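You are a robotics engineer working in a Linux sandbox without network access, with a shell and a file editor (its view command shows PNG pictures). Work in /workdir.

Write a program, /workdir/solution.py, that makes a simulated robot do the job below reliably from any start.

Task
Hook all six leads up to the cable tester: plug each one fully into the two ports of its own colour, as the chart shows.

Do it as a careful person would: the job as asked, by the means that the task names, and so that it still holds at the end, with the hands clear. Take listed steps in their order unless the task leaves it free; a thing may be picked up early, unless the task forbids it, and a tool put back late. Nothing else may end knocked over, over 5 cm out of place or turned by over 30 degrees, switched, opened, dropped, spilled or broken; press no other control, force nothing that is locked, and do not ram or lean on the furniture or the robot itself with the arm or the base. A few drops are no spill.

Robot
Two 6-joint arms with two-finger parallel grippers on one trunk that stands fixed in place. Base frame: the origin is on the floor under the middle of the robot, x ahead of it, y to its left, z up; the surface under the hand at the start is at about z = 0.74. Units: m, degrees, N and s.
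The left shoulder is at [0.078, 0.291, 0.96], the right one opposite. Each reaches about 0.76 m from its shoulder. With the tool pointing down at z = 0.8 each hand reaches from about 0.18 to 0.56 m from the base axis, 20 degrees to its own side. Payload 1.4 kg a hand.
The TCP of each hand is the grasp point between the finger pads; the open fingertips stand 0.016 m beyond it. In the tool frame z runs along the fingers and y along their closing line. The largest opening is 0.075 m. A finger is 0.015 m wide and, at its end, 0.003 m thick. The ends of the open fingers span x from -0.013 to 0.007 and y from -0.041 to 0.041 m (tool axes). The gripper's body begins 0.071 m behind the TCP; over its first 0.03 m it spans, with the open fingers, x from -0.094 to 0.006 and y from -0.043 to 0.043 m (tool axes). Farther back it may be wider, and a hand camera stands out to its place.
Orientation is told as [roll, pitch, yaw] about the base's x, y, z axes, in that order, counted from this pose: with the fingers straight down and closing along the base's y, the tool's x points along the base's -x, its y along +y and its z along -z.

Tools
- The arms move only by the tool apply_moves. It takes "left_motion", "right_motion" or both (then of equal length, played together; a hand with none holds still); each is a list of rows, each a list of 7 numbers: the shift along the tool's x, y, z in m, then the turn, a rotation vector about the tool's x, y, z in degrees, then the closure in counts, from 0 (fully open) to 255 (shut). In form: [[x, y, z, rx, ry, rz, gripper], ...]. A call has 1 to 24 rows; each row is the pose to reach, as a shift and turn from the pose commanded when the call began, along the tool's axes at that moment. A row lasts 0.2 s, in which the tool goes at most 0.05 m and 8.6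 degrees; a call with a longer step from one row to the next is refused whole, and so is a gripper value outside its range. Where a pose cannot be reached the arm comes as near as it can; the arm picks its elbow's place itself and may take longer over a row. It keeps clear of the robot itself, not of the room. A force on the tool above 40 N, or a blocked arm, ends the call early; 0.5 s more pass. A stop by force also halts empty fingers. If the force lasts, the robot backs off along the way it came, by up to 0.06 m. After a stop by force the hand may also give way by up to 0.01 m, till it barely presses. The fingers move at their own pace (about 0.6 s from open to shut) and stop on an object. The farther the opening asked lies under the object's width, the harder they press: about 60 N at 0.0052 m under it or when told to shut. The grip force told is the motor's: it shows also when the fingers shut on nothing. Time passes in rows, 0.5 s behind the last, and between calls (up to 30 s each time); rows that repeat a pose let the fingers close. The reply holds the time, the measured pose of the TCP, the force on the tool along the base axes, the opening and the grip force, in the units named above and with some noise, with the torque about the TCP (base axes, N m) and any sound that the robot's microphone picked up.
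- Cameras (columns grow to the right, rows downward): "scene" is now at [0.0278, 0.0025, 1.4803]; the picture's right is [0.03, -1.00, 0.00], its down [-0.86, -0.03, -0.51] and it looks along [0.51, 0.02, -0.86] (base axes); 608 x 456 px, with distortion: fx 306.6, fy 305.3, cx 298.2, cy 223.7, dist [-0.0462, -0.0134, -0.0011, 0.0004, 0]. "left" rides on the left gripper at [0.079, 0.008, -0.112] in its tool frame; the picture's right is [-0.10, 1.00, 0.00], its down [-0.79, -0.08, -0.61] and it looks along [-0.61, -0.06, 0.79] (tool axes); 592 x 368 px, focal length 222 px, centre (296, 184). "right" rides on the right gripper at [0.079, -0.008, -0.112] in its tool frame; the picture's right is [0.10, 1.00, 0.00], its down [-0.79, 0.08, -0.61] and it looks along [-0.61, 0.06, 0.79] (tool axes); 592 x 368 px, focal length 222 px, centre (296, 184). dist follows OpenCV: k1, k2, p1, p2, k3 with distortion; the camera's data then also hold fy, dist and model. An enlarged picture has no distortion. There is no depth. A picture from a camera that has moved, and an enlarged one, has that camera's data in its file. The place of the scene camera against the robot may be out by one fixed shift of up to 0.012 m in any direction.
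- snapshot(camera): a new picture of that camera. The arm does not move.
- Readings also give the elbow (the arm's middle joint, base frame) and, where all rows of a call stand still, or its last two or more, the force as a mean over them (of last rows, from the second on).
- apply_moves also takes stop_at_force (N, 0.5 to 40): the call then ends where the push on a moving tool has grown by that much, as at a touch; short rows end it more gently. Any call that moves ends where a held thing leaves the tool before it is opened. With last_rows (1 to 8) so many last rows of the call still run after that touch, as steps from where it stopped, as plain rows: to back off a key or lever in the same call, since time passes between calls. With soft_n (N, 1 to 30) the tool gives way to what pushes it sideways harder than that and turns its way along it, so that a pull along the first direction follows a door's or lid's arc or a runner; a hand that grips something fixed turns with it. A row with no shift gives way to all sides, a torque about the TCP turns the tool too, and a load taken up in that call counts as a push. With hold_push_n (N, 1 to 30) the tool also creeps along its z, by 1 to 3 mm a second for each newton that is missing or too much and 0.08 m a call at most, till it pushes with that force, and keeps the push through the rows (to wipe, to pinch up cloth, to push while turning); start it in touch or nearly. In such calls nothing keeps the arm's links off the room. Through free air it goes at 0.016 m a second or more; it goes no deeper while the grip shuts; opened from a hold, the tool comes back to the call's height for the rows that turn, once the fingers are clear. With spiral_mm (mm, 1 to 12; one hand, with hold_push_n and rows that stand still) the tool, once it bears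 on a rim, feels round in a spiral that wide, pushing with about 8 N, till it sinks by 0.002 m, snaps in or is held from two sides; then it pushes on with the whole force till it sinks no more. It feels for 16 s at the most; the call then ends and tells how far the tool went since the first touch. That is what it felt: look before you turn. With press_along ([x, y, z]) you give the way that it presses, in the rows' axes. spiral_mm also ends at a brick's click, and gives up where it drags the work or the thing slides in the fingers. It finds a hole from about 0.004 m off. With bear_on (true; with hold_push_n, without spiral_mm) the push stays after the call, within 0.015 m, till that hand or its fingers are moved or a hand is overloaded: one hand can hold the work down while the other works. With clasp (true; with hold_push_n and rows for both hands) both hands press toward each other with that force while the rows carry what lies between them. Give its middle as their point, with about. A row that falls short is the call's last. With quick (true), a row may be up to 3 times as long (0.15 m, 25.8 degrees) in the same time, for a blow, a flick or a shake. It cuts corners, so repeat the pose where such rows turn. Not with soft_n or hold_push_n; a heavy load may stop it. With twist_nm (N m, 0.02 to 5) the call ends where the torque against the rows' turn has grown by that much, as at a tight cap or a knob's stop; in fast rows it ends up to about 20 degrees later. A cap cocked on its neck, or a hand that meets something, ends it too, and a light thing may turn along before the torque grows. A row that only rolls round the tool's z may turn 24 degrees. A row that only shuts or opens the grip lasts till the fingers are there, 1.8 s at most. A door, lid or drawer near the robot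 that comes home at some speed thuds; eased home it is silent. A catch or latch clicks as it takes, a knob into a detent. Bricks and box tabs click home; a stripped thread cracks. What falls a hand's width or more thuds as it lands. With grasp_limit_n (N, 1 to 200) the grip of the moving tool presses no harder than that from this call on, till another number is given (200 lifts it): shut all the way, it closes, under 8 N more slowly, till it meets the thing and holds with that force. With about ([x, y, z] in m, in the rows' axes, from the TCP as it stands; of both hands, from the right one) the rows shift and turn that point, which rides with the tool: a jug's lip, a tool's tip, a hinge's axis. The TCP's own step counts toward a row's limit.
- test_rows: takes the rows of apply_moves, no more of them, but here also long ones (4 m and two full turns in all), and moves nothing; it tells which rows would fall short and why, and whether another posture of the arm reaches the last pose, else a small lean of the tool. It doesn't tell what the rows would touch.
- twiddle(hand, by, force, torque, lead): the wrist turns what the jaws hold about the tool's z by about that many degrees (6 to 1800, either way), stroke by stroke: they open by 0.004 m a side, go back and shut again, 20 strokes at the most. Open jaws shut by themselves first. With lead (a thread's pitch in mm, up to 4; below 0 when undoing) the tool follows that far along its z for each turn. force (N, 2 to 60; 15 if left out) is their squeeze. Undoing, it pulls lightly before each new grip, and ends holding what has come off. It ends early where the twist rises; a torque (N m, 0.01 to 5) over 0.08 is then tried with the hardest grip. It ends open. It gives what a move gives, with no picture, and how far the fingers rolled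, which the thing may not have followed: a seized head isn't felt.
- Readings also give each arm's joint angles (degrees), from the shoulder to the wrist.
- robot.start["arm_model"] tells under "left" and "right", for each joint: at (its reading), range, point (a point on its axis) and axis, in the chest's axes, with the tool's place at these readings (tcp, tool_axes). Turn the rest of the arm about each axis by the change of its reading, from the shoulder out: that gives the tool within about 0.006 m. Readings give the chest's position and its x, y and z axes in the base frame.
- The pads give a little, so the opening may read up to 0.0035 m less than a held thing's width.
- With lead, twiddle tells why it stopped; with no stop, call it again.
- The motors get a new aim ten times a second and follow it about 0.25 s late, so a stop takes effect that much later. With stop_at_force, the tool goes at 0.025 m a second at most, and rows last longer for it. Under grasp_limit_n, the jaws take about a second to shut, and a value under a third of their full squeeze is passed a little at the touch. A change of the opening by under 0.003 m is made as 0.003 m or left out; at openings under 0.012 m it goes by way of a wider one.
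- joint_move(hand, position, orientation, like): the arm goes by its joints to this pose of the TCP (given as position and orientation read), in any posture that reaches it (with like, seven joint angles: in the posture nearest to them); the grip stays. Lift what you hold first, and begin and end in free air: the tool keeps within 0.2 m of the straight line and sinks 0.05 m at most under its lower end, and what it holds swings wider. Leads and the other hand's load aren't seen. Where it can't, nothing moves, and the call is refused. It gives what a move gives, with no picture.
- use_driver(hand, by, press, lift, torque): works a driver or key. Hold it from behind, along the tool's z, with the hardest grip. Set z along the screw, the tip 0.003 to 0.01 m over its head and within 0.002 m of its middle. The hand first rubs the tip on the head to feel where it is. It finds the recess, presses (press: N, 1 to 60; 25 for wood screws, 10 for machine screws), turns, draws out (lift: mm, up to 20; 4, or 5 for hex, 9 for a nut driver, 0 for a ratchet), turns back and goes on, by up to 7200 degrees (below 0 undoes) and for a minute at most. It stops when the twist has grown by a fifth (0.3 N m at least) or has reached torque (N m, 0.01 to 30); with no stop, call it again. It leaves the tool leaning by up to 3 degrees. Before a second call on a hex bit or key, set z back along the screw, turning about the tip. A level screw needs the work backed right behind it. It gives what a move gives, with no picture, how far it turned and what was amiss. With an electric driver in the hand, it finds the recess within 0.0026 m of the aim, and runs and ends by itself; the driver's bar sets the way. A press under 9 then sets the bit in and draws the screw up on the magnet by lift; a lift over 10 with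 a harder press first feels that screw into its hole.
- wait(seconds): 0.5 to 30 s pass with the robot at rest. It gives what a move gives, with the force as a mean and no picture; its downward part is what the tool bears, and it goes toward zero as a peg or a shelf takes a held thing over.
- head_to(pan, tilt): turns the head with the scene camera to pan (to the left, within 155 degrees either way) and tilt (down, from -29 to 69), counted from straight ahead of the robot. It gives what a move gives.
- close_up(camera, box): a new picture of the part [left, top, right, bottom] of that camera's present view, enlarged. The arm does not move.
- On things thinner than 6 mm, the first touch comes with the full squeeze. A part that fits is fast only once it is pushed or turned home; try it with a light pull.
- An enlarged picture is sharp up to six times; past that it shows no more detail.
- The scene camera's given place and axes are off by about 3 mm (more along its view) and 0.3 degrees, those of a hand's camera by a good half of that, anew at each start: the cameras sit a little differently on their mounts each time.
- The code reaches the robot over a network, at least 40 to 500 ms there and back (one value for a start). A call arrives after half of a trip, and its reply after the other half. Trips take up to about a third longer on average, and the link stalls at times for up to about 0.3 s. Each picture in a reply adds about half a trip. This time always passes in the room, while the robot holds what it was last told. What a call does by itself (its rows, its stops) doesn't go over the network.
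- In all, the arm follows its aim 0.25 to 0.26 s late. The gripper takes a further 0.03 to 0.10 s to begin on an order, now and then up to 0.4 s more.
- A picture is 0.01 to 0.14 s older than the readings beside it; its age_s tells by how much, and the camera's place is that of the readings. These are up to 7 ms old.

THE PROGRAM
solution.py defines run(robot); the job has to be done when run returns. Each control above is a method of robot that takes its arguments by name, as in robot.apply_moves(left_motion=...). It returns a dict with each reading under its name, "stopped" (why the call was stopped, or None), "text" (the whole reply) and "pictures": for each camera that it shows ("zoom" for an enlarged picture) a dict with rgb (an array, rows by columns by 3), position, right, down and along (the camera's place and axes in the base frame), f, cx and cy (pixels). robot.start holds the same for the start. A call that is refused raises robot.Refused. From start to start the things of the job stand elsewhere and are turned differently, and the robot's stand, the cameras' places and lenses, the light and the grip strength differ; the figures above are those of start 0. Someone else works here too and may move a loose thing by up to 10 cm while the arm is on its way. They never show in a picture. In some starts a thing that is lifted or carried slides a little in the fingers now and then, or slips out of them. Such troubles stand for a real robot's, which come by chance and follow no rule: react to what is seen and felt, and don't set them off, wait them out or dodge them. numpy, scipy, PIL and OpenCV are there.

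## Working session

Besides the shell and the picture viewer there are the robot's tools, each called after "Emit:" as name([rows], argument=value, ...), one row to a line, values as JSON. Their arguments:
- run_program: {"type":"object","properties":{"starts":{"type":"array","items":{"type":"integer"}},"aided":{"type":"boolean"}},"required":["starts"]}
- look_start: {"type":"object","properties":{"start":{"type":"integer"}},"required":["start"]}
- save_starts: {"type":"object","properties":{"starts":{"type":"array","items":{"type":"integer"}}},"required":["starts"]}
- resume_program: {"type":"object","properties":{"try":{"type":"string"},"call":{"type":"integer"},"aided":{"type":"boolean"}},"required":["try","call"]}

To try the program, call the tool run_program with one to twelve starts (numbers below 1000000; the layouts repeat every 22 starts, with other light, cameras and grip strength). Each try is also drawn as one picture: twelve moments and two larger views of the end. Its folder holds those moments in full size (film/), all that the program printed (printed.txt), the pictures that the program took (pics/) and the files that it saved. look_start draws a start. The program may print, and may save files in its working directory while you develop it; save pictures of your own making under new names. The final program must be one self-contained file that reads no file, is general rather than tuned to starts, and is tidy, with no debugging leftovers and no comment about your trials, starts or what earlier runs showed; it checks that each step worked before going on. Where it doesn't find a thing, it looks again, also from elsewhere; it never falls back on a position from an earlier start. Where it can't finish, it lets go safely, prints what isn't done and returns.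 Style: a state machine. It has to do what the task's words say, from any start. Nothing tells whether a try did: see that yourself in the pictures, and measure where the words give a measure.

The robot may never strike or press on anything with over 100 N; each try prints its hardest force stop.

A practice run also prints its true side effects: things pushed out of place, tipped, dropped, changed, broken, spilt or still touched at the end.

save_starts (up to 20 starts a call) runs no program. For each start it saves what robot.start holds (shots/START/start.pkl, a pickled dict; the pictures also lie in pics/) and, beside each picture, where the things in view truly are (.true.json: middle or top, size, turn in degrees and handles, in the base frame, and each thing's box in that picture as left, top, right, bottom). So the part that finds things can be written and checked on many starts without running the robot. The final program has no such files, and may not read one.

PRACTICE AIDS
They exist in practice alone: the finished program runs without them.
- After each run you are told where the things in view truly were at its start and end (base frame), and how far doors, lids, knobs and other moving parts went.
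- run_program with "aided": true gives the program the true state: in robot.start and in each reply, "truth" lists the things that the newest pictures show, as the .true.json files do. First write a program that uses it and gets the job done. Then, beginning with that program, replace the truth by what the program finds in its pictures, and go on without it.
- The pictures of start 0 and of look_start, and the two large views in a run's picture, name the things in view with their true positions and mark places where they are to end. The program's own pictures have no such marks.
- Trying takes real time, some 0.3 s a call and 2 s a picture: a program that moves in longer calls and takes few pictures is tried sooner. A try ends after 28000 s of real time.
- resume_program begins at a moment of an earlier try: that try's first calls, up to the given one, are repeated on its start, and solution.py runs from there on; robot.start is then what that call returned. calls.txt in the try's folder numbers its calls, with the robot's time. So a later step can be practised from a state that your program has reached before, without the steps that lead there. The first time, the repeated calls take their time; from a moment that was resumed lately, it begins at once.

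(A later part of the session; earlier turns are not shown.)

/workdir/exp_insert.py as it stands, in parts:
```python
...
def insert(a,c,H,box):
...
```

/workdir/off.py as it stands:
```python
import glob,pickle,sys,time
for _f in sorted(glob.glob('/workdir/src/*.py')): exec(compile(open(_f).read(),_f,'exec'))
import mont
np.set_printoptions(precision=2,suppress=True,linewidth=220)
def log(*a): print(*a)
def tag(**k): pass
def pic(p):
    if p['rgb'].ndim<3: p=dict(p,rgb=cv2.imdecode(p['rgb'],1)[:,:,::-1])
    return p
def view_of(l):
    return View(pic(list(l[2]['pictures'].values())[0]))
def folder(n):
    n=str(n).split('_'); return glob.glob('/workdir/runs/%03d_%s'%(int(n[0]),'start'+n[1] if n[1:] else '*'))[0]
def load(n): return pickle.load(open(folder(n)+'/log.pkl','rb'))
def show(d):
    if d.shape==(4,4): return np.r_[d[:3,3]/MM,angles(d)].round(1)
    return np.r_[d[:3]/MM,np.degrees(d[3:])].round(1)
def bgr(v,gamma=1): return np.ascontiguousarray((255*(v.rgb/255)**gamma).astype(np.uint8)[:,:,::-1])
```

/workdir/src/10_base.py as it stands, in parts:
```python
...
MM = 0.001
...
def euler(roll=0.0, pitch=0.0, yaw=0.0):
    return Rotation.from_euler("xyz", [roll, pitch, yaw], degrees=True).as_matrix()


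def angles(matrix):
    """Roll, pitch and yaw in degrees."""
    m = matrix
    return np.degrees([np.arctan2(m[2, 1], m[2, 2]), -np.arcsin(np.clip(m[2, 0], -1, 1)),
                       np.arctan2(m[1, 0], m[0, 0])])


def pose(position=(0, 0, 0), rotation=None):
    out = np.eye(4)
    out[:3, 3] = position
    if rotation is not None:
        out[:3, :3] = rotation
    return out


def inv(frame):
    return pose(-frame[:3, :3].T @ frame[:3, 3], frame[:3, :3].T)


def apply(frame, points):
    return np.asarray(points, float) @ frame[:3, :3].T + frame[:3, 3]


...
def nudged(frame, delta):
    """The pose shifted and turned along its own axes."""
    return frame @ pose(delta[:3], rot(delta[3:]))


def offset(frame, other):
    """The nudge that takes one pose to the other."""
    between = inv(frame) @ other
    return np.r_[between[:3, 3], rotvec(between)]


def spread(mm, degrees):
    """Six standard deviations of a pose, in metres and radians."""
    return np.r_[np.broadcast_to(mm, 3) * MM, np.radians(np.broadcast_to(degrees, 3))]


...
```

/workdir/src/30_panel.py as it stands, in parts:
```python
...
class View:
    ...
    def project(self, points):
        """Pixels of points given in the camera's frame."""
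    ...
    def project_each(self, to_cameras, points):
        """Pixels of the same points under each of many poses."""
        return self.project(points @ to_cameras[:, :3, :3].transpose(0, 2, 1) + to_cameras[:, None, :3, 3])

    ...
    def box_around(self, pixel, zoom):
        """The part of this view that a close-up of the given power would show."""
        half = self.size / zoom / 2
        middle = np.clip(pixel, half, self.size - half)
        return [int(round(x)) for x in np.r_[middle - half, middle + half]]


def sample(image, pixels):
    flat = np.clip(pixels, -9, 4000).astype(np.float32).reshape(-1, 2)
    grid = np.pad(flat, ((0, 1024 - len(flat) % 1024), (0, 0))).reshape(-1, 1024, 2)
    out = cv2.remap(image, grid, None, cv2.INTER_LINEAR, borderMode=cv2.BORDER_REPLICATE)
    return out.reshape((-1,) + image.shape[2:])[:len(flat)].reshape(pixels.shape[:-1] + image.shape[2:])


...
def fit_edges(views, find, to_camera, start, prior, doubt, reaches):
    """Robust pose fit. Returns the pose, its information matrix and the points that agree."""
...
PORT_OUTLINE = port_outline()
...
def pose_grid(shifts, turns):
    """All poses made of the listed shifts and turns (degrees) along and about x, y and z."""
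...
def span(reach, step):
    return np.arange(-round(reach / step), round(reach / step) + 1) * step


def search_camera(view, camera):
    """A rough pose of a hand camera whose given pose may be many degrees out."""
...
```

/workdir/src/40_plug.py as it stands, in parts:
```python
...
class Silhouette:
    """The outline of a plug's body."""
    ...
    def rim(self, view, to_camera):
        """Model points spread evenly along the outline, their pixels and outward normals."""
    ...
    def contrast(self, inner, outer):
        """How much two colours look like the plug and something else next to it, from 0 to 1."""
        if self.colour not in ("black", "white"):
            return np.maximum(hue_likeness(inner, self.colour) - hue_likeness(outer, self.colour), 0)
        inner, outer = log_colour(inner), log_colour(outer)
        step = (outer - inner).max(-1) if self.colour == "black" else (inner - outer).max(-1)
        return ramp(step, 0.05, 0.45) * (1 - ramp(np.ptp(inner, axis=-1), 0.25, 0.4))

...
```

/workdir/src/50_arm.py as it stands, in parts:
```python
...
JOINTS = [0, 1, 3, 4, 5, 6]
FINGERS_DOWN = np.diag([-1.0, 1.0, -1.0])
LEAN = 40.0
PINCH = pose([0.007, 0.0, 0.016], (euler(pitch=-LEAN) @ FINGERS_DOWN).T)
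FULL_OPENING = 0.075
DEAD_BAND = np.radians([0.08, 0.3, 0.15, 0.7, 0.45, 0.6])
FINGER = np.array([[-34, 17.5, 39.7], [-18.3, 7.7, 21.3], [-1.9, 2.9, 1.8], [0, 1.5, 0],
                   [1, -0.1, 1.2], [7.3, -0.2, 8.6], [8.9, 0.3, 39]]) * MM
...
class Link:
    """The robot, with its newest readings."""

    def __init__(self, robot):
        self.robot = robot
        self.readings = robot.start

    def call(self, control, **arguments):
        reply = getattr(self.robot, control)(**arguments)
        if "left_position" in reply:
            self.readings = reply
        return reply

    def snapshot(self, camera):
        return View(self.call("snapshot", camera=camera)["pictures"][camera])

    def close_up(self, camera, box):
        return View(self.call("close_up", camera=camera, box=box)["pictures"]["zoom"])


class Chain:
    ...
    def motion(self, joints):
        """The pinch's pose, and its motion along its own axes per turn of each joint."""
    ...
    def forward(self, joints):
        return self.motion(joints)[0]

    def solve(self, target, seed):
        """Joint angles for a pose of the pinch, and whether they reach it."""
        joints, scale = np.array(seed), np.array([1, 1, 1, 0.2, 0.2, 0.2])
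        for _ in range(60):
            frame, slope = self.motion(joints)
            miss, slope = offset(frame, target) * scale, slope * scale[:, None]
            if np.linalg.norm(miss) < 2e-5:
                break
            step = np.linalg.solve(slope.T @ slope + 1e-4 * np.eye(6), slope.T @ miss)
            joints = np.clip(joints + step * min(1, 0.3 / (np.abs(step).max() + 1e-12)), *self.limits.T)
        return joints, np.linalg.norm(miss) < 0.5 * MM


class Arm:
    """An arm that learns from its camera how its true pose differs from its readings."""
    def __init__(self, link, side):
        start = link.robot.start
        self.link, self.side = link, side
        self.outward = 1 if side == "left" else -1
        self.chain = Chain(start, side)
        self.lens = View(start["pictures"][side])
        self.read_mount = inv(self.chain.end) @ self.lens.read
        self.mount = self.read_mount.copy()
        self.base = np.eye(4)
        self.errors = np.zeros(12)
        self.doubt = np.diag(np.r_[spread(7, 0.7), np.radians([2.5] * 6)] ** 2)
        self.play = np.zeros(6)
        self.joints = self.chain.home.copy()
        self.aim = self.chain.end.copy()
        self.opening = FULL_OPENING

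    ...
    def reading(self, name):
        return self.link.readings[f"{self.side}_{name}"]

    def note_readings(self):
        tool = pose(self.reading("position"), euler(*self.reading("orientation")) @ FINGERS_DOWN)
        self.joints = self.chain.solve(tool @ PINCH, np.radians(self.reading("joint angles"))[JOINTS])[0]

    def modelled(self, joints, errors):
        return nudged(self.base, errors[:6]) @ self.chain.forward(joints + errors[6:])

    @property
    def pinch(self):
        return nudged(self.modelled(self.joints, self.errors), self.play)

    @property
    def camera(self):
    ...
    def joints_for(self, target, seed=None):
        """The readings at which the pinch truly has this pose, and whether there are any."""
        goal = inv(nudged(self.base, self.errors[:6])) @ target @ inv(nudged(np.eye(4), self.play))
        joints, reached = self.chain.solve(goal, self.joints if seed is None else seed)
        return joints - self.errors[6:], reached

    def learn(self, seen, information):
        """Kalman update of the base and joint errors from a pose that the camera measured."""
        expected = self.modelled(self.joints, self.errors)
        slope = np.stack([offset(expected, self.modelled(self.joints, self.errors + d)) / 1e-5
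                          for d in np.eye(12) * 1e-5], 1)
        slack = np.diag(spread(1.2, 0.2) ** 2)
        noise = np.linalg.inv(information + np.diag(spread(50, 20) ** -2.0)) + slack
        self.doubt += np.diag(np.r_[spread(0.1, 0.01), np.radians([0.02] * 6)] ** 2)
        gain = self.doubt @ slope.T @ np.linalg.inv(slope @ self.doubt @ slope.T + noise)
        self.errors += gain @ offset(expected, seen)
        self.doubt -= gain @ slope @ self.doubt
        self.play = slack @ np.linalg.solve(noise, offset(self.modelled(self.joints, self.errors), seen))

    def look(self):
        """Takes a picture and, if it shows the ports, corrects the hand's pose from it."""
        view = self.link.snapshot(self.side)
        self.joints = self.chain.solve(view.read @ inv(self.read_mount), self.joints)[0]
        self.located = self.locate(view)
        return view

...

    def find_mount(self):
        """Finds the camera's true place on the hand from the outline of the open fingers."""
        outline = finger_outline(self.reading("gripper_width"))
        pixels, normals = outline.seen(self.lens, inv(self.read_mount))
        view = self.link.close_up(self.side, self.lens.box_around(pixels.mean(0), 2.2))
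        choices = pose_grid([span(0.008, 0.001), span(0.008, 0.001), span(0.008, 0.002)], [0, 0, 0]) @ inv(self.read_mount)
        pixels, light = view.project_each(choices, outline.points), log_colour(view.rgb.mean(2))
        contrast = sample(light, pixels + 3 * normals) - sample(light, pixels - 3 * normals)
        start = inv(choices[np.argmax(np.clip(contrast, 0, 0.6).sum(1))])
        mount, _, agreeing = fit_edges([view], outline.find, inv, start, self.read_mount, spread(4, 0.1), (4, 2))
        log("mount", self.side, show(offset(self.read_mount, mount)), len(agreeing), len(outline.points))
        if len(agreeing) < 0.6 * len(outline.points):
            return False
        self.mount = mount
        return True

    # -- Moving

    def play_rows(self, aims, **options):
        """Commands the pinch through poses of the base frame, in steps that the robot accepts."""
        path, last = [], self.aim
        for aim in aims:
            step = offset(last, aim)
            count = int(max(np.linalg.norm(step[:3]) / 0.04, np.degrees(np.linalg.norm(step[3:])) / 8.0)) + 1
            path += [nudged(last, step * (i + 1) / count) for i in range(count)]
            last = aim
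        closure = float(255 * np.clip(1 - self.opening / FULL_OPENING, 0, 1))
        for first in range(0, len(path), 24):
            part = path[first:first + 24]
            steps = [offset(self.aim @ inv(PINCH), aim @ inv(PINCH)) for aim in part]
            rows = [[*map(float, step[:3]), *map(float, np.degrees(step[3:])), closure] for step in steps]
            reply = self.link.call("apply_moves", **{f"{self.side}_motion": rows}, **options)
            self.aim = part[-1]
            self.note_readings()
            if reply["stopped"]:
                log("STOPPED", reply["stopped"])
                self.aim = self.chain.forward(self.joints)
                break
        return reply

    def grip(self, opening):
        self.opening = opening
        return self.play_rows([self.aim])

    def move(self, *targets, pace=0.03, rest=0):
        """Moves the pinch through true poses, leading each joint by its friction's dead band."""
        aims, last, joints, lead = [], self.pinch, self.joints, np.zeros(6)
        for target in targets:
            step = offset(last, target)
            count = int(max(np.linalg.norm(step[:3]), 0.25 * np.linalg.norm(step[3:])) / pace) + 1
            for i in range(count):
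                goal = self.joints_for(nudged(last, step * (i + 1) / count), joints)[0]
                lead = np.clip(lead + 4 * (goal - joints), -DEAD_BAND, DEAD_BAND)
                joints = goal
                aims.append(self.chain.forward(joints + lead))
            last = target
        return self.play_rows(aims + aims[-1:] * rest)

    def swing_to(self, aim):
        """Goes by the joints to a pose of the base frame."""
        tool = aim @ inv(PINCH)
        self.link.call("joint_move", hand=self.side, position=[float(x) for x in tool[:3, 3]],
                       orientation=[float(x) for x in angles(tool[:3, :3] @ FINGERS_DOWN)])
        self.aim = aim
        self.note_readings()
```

View /workdir/v/a.png

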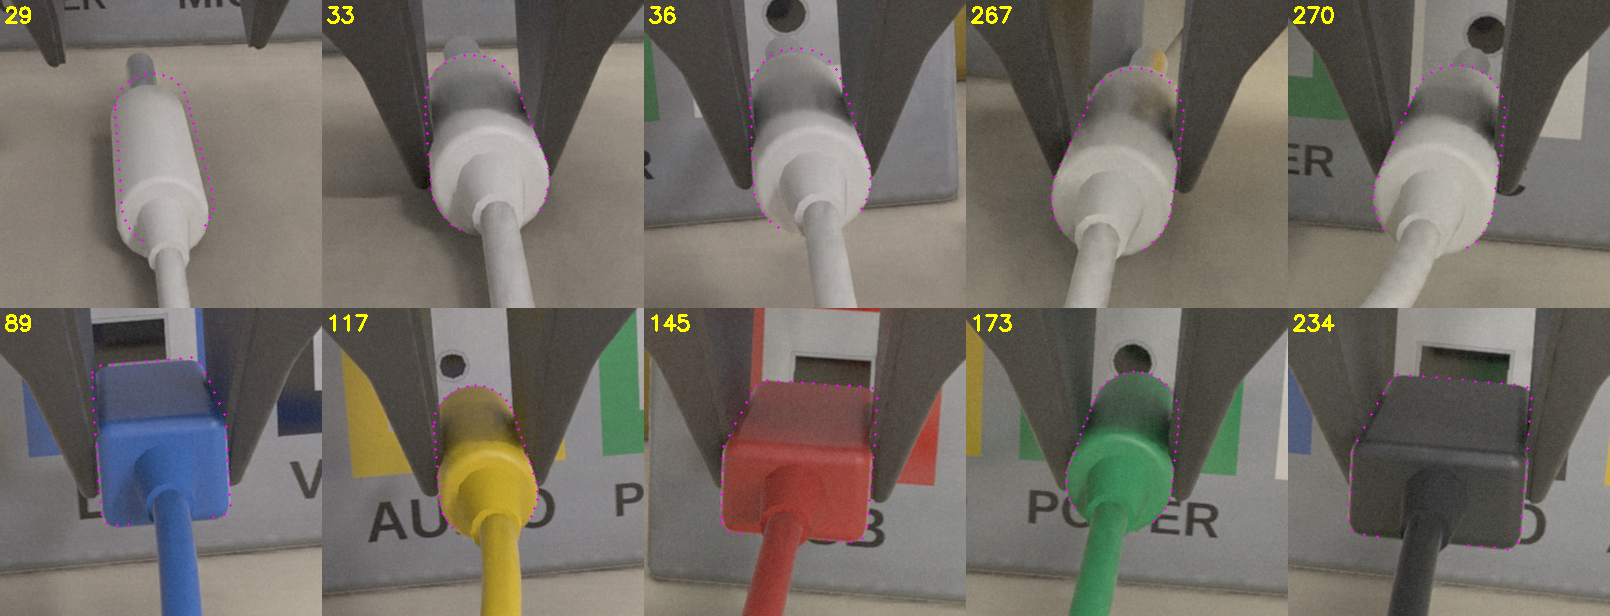

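```bash
cd /workdir && mkdir -p old && cp -r src old/src_v1 && python3 - <<'E'
import re
s=open('src/50_arm.py').read()
s=s.replace('''DEAD_BAND = np.radians([0.08, 0.3, 0.15, 0.7, 0.45, 0.6])
''','''DEAD_BAND = np.radians([0.21, 0.33, 0.1, 0.7, 0.55, 0.6])   # command to joint
BACKLASH = np.radians([0.15, 0, 0, 0, 0, 0])                # reading to joint
STIFFNESS = np.array([350, 350, 350, 12, 12, 12])           # N m per radian
SLACK_LIMIT = np.radians([1.2, 1.5, 1.5, 4, 4, 4])
''')
s=s.replace('''    """The robot, with its newest readings."""

    def __init__(self, robot):
        self.robot = robot
        self.readings = robot.start
''','''    """The robot, with its newest readings and the sounds that it has heard."""

    def __init__(self, robot):
        self.robot = robot
        self.readings = robot.start
        self.sounds = ""
''')
s=s.replace('''            self.readings = reply
        return reply
''','''            self.readings = reply
        self.sounds += str(reply.get("heard") or "")
        return reply
''')
s=s.replace('''        self.aim = self.chain.end.copy()
''','''        self.command = self.chain.home.copy()
''')
s=s.replace('''    def note_readings(self):
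        tool = pose(self.reading("position"), euler(*self.reading("orientation")) @ FINGERS_DOWN)
        self.joints = self.chain.solve(tool @ PINCH, np.radians(self.reading("joint angles"))[JOINTS])[0]
''','''    def note_readings(self):
        """Returns the joint angles as read; the joints themselves trail them by their backlash."""
        tool = pose(self.reading("position"), euler(*self.reading("orientation")) @ FINGERS_DOWN)
        read = self.chain.solve(tool @ PINCH, np.radians(self.reading("joint angles"))[JOINTS])[0]
        self.joints = np.clip(self.joints, read - BACKLASH, read + BACKLASH)
        return read

    def note_view(self, view):
        read = self.chain.solve(view.read @ inv(self.read_mount), self.joints)[0]
        self.joints = np.clip(self.joints, read - BACKLASH, read + BACKLASH)
        return view
''')
a=s.index('    def look(self):'); b=s.index('    def find_mount')
s=s[:a]+'''    def look(self, learn=True):
        """The pinch's pose by the ports in a new picture, or None if it shows too little of them."""
        view, prior = self.note_view(self.link.snapshot(self.side)), self.pinch
        unsure = self.doubt[11, 11] > np.radians(2) ** 2
        doubt = spread(15, 5) if unsure else spread(5, 1.5)
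        for search in ((True,) if unsure else (False, True)):
            start = search_camera(view, self.camera) @ inv(self.mount) if search else prior
            seen, information, agreeing = fit_edges([view], PORT_OUTLINE.find, lambda p: inv(p @ self.mount),
                                                    start, prior, doubt, (7, 4, 2))
            if len(agreeing) >= (150 if search else 70) and np.all(np.abs(offset(prior, seen)) < 3 * doubt):
                tag(prior=prior, seen=seen, n=len(agreeing), mount=self.mount)
                if search or np.abs(offset(prior, seen)[:3]).max() > 4 * MM: log("  look", search, len(agreeing), show(offset(prior, seen)))
                if learn:
                    self.learn(seen, information)
                return self.pinch if learn else seen
        log("  look failed", len(agreeing), show(prior))
        return None

    def zoom(self, point, power):
        """A close-up round a point given in the pinch's frame."""
        box = self.lens.box_around(self.lens.project(apply(inv(self.mount), point)), power)
        return self.note_view(self.link.close_up(self.side, box))

'''+s[b:]
s=s.replace('''    def learn(self, seen, information):''','''    def reaches(self, target):
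        return self.joints_for(target, self.chain.facing(apply(inv(self.base), target[:3, 3])))[1]

    def learn(self, seen, information):''')
s=s.replace('''    def solve(self, target, seed):''','''    def facing(self, point):
        """A bent posture turned toward a point, for a search of joint angles to start from."""
        way = point - self.points[0]
        return np.r_[np.arctan2(way[1], way[0]) * self.axes[0, 2], np.radians([30, 80, 40, 90, 0])]

    def solve(self, target, seed):''')
a=s.index('    # -- Moving')
s=s[:a]+'''    # -- Moving

    def play_rows(self, commands):
        """Commands these joint angles in steps that the robot accepts. False if it was stopped."""
        path, last = [], self.command
        for command in commands:
            step = offset(self.chain.forward(last), self.chain.forward(command))
            count = int(max(np.linalg.norm(step[:3]) / 0.04, np.degrees(np.linalg.norm(step[3:])) / 8.0)) + 1
            path += list(np.linspace(last, command, count + 1)[1:])
            last = command
        closure = float(255 * np.clip(1 - self.opening / FULL_OPENING, 0, 1))
        for first in range(0, len(path), 24):
            part = path[first:first + 24]
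            origin, *tools = (self.chain.forward(command) @ inv(PINCH) for command in [self.command] + part)
            steps = [offset(origin, tool) for tool in tools]
            rows = [[*map(float, step[:3]), *map(float, np.degrees(step[3:])), closure] for step in steps]
            stopped = self.link.call("apply_moves", **{f"{self.side}_motion": rows})["stopped"]
            for command in part:
                self.joints = np.clip(self.joints, command - DEAD_BAND, command + DEAD_BAND)
            read = self.note_readings()
            self.command = read if stopped else part[-1]
            if stopped:
                return False
        return True

    def follow(self, targets, loads=None):
        """Goes through true poses, one to a row, each with a force and torque to exert there."""
        commands, last = [], self.joints
        lead = np.clip(self.command - self.joints, -DEAD_BAND, DEAD_BAND)
        for target, load in zip(targets, np.zeros((len(targets), 6)) if loads is None else loads):
            goal = self.joints_for(target, last)[0]
            lead = np.clip(lead + 6 * (goal - last), -DEAD_BAND, DEAD_BAND)
            commands.append(goal + lead + self.chain.motion(goal)[1].T @ load / STIFFNESS)
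            last = goal
        return self.play_rows(commands)

    def move(self, *targets, pace=0.03):
        """Moves the pinch in straight lines through true poses and lets it settle."""
        path, last = [], self.pinch
        for target in targets:
            step = offset(last, target)
            count = int(max(np.linalg.norm(step[:3]), 0.25 * np.linalg.norm(step[3:])) / pace) + 1
            path += [nudged(last, step * (i + 1) / count) for i in range(count)]
            last = target
        return self.follow(path + path[-1:])

    def grip(self, opening):
        self.opening = opening
        self.play_rows([self.command])

    def take_up_slack(self):
        """In free air the joints are near the robot's command, so a kept one that is far off is stale."""
        if np.any(np.abs(self.command - self.joints) > SLACK_LIMIT):
            log("  SLACK", np.degrees(self.command - self.joints))
            self.command = self.joints.copy()

    def swing_to(self, aim):
        """Goes by the joints to a pose of the base frame."""
        tool, joints = aim @ inv(PINCH), self.chain.solve(aim, self.chain.facing(aim[:3, 3]))[0]
        stopped = self.link.call("joint_move", hand=self.side, position=tool[:3, 3].tolist(),
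                                 orientation=angles(tool[:3, :3] @ FINGERS_DOWN).tolist(),
                                 like=np.insert(np.degrees(joints), 2, 0.0).tolist())["stopped"]
        read = self.note_readings()
        self.command = read if stopped else joints
        return not stopped

    def park(self):
        return self.swing_to(pose([0.25, 0.5 * self.outward, 1.0], euler(pitch=LEAN)))


'''
open('src/50_arm.py','w').write(s)

s=open('src/40_plug.py').read()
s=s.rstrip()+'''

    def search(self, view, to_camera, guess, grid):
        """The best of the poses made by shifting and turning the guess about the plug's middle."""
        points, _, normals = self.rim(view, to_camera @ guess)
        choices = guess @ pose(self.kind.middle) @ grid @ pose(-self.kind.middle)
        pixels = view.project_each(to_camera @ choices, points)
        score = self.contrast(sample(view.rgb, pixels - 5 * normals), sample(view.rgb, pixels + 5 * normals)).mean(1)
        return choices[np.argmax(score - 4 * np.linalg.norm(choices[:, :3, 3] - guess[:3, 3], axis=1))]

    def fit(self, view, to_camera, guess, grid, doubt):
        """The plug's pose, and the share of its outline that the picture bears out."""
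        start = self.search(view, to_camera, guess, grid)
        plug, _, agreeing = fit_edges([view], self.find, lambda p: to_camera @ p, start, guess, doubt, (8, 5, 3, 2))
        tag(mount=inv(to_camera), guess=guess, fit=plug, colour=self.colour)
        return plug, len(agreeing) / len(self.rim(view, to_camera @ plug)[0])


'''
open('src/40_plug.py','w').write(s)
E
cat > t9.py <<'E'
from off import *
L=load(11); st=dict(L[0][2]); st['pictures']={c:pic(p) for c,p in st['pictures'].items()}
class R: start=st
link=Link(R)
for side in ('left','right'):
    a=Arm(link,side); print(np.degrees(a.chain.limits).T, a.chain.axes[0])
    for p,pitch,yaw in (([.25,.5,1.0],40,0),([.45,.2,.74],0,0),([.3,.3,.74],0,0),([.53,0,.78],0,0),([.3,0,.74],0,60),([.3,-.1,.74],0,60),([.3,0,.74],0,-90),([.45,.4,.74],0,-90),([.45,.3,.74],0,90),([.45,.3,.74],0,120)):
        T=pose(np.array(p)*[1,a.outward,1],euler(0,pitch,yaw*a.outward)); t=time.time(); q,ok=a.chain.solve(T,a.chain.facing(T[:3,3])); print(p,yaw,np.degrees(q).round(),ok,'%.3f'%(time.time()-t))
print(L[2][2]['left_joint angles'],L[2][2]['right_joint angles'])
for i,l in enumerate(L):
    t=l[3]
    if t.get('what') in ('table','held'):
        S=Silhouette(t['colour']); v=view_of(l); t0=time.time()
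        if t['what']=='table': P,sh=S.fit(v,inv(t['mount']),t['guess'],pose_grid([span(.012,.003),span(.009,.0012),0],[0,0,span(16,4)]),spread([6,6,1.5],[1,2,10]))
        else: P,sh=S.fit(v,inv(t['mount']),t['guess'],pose_grid([span(.01,.002),0,span(.006,.001)],[0,span(24,3),0]),spread([3,.5,3],[1,8,1]))
        print(i,t['what'],t['colour'],show(offset(t['guess'],P)),'%.2f %.2fs'%(sh,time.time()-t0))
E
python3 t9.py
```

```text
[[-148.  -88.   16.  -88.    2. -118.]
 [ 173.  118.  175.   88.  178.  118.]] [ 0.  0. -1.]
[0.25, 0.5, 1.0] 0 [-40.   9.  86.  84.  90. -40.] True 0.002
[0.45, 0.2, 0.74] 0 [ 18.  30. 133. -22. 101.  14.] True 0.001
[0.3, 0.3, 0.74] 0 [ -0.  12. 173. -45.  90.   0.] True 0.002
[0.53, 0, 0.78] 0 [ 37.  51.  79.  16. 113.  30.] True 0.001
[0.3, 0, 0.74] 60 [ 61.  54.  82.  68. 123. 118.] False 0.011
[0.3, -0.1, 0.74] 60 [ 67.  86.  16.  88. 123. 118.] False 0.010
[0.3, 0, 0.74] -90 [ 43.  30. 131. -10.  62. -40.] True 0.001
[0.45, 0.4, 0.74] -90 [ -25.   55.   80.   65.   54. -118.] False 0.011
[0.45, 0.3, 0.74] 90 [ 11.  47.  95.  47. 129. 105.] True 0.002
[0.45, 0.3, 0.74] 120 [  9.  58.  73.  76. 120. 118.] False 0.011
[[-148.  -88.   16.  -88.    2. -118.]
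 [ 173.  118.  175.   88.  178.  118.]] [0. 0. 1.]
[0.25, 0.5, 1.0] 0 [-40.   9.  86.  84.  90. -40.] True 0.001
[0.45, 0.2, 0.74] 0 [ 18.  30. 133. -22. 101.  14.] True 0.001
[0.3, 0.3, 0.74] 0 [  0.  12. 173. -45.  90.   0.] True 0.002
[0.53, 0, 0.78] 0 [ 37.  51.  79.  16. 113.  30.] True 0.001
[0.3, 0, 0.74] 60 [ 61.  54.  81.  68. 123. 118.] False 0.011
[0.3, -0.1, 0.74] 60 [ 67.  86.  16.  88. 123. 118.] False 0.011
[0.3, 0, 0.74] -90 [ 43.  30. 131. -10.  62. -40.] True 0.001
[0.45, 0.4, 0.74] -90 [ -25.   55.   79.   65.   54. -118.] False 0.011
[0.45, 0.3, 0.74] 90 [ 11.  47.  95.  47. 129. 105.] True 0.002
[0.45, 0.3, 0.74] 120 [  9.  59.  73.  76. 120. 118.] False 0.010
[-39.7, 9.4, 0.0, 86.2, 84.0, 90.3, -39.0] [-39.4, 9.1, 0.0, 86.5, 83.3, 90.5, -38.1]
29 table white [-2.   0.9 -1.5 -0.3  1.1 -0.2] 0.90 0.03s
33 held white [-0.2 -0.1 -8.7  0.2 13.5 -0.1] 0.65 0.04s
36 held white [-1.8  0.5 -9.7  0.1 15.9  0.7] 0.52 0.04s
82 table blue [ 2.2 -0.5 -2.6 -0.1  0.2 -2. ] 0.96 0.02s
86 held blue [-0.   0.1  1.6 -0.2  0.4  0.1] 0.65 0.02s
89 held blue [ 0.2  0.  -0.3 -0.2  0.1  0.1] 0.58 0.03s
110 table yellow [ 3.4 -0.3 -1.6 -0.1  1.4 -2.5] 0.93 0.02s
114 held yellow [-0.5 -0.1 -7.5  0.1 15.3 -0.2] 0.60 0.02s
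117 held yellow [ 0.3 -0.9 -5.  -0.1  9.  -1.6] 0.53 0.02s
138 table red [ 3.4 -0.3 -2.3 -0.  -0.7 -1.6] 0.76 0.02s
142 held red [-1.4 -0.   1.1 -0.7  0.6 -0.1] 0.67 0.02s
145 held red [ 1.1  0.1 -0.3  0.4 -0.4  0.1] 0.65 0.02s
166 table green [ 2.9 -0.  -2.1  0.1  0.7  0.2] 0.83 0.02s
170 held green [-0.6  0.3  0.7 -0.  -0.4  0.8] 0.62 0.02s
173 held green [ 0.3 -0.1 -0.1  0.1 -0.1 -0.2] 0.68 0.02s
227 table black [ 1.8 -0.2 -1.7  0.  -0.6  1.4] 0.90 0.03s
231 held black [ 0.8  0.   0.6  0.5 -0.2 -0.4] 0.75 0.05s
234 held black [ -0.2  -0.1   5.2  -0.  -10.6  -0.2] 0.59 0.05s
263 table white [-2.8  0.1 -1.4 -0.1  0.9 -0.3] 1.00 0.03s
267 held white [-0.6  0.6 -8.2  0.  13.1  0.9] 0.64 0.04s
270 held white [-1.2  0.5 -9.1  0.3 14.9  0.8] 0.52 0.05s
```

```bash
cd /workdir && python3 - <<'E'
s=open('src/40_plug.py').read()
s=s.replace('''        score = self.contrast(sample(view.rgb, pixels - 5 * normals), sample(view.rgb, pixels + 5 * normals)).mean(1)
        return choices[np.argmax(score - 4 * np.linalg.norm(choices[:, :3, 3] - guess[:3, 3], axis=1))]
''','''        lengths = np.linalg.norm(pixels - np.roll(pixels, 1, axis=1), axis=2)
        lengths = np.minimum(lengths / np.median(lengths), 1.5)
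        contrast = self.contrast(sample(view.rgb, pixels - 5 * normals), sample(view.rgb, pixels + 5 * normals))
        return choices[np.argmax((contrast * lengths).mean(1) - 6 * np.linalg.norm(grid[:, :3, 3], axis=1))]
''')
open('src/40_plug.py','w').write(s)
E
python3 t9.py | tail -21
```

```text
29 table white [-2.   0.9 -1.5 -0.3  1.1 -0.2] 0.90 0.03s
33 held white [ 0.9 -0.6  2.4 -0.2 -4.4 -0.9] 0.46 0.05s
36 held white [-0.7 -0.3  5.4 -0.  -8.4 -0.5] 0.39 0.05s
82 table blue [ 2.2 -0.5 -2.6 -0.1  0.2 -2. ] 0.96 0.02s
86 held blue [-0.   0.1  1.6 -0.2  0.4  0.1] 0.65 0.03s
89 held blue [ 0.2  0.  -0.3 -0.2  0.1  0.1] 0.58 0.03s
110 table yellow [ 3.4 -0.3 -1.6 -0.1  1.4 -2.5] 0.93 0.02s
114 held yellow [ 0.8 -0.2  0.8  0.1 -0.8 -0.3] 0.60 0.03s
117 held yellow [ 0.4  0.  -0.1 -0.1 -0.2  0.2] 0.61 0.03s
138 table red [ 3.4 -0.3 -2.3 -0.  -0.7 -1.6] 0.76 0.02s
142 held red [-1.4 -0.   1.1 -0.7  0.6 -0.1] 0.67 0.03s
145 held red [ 1.1  0.1 -0.3  0.4 -0.4  0.1] 0.65 0.03s
166 table green [ 2.9 -0.  -2.1  0.1  0.7  0.2] 0.83 0.02s
170 held green [-0.6  0.3  0.7 -0.  -0.4  0.8] 0.62 0.03s
173 held green [ 0.3 -0.1 -0.1  0.1 -0.1 -0.2] 0.68 0.03s
227 table black [ 1.8 -0.2 -1.7  0.  -0.6  1.4] 0.90 0.03s
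231 held black [ 0.8  0.   0.6  0.5 -0.2 -0.4] 0.75 0.05s
234 held black [ -0.2  -0.1   5.2  -0.  -10.6  -0.2] 0.59 0.05s
263 table white [-2.8  0.1 -1.4 -0.1  0.9 -0.3] 1.00 0.03s
267 held white [ 0.6  0.1  0.3 -0.  -0.8  0.2] 0.68 0.05s
270 held white [ 0.3 -0.2  3.2  0.  -5.3 -0.4] 0.40 0.05s
```

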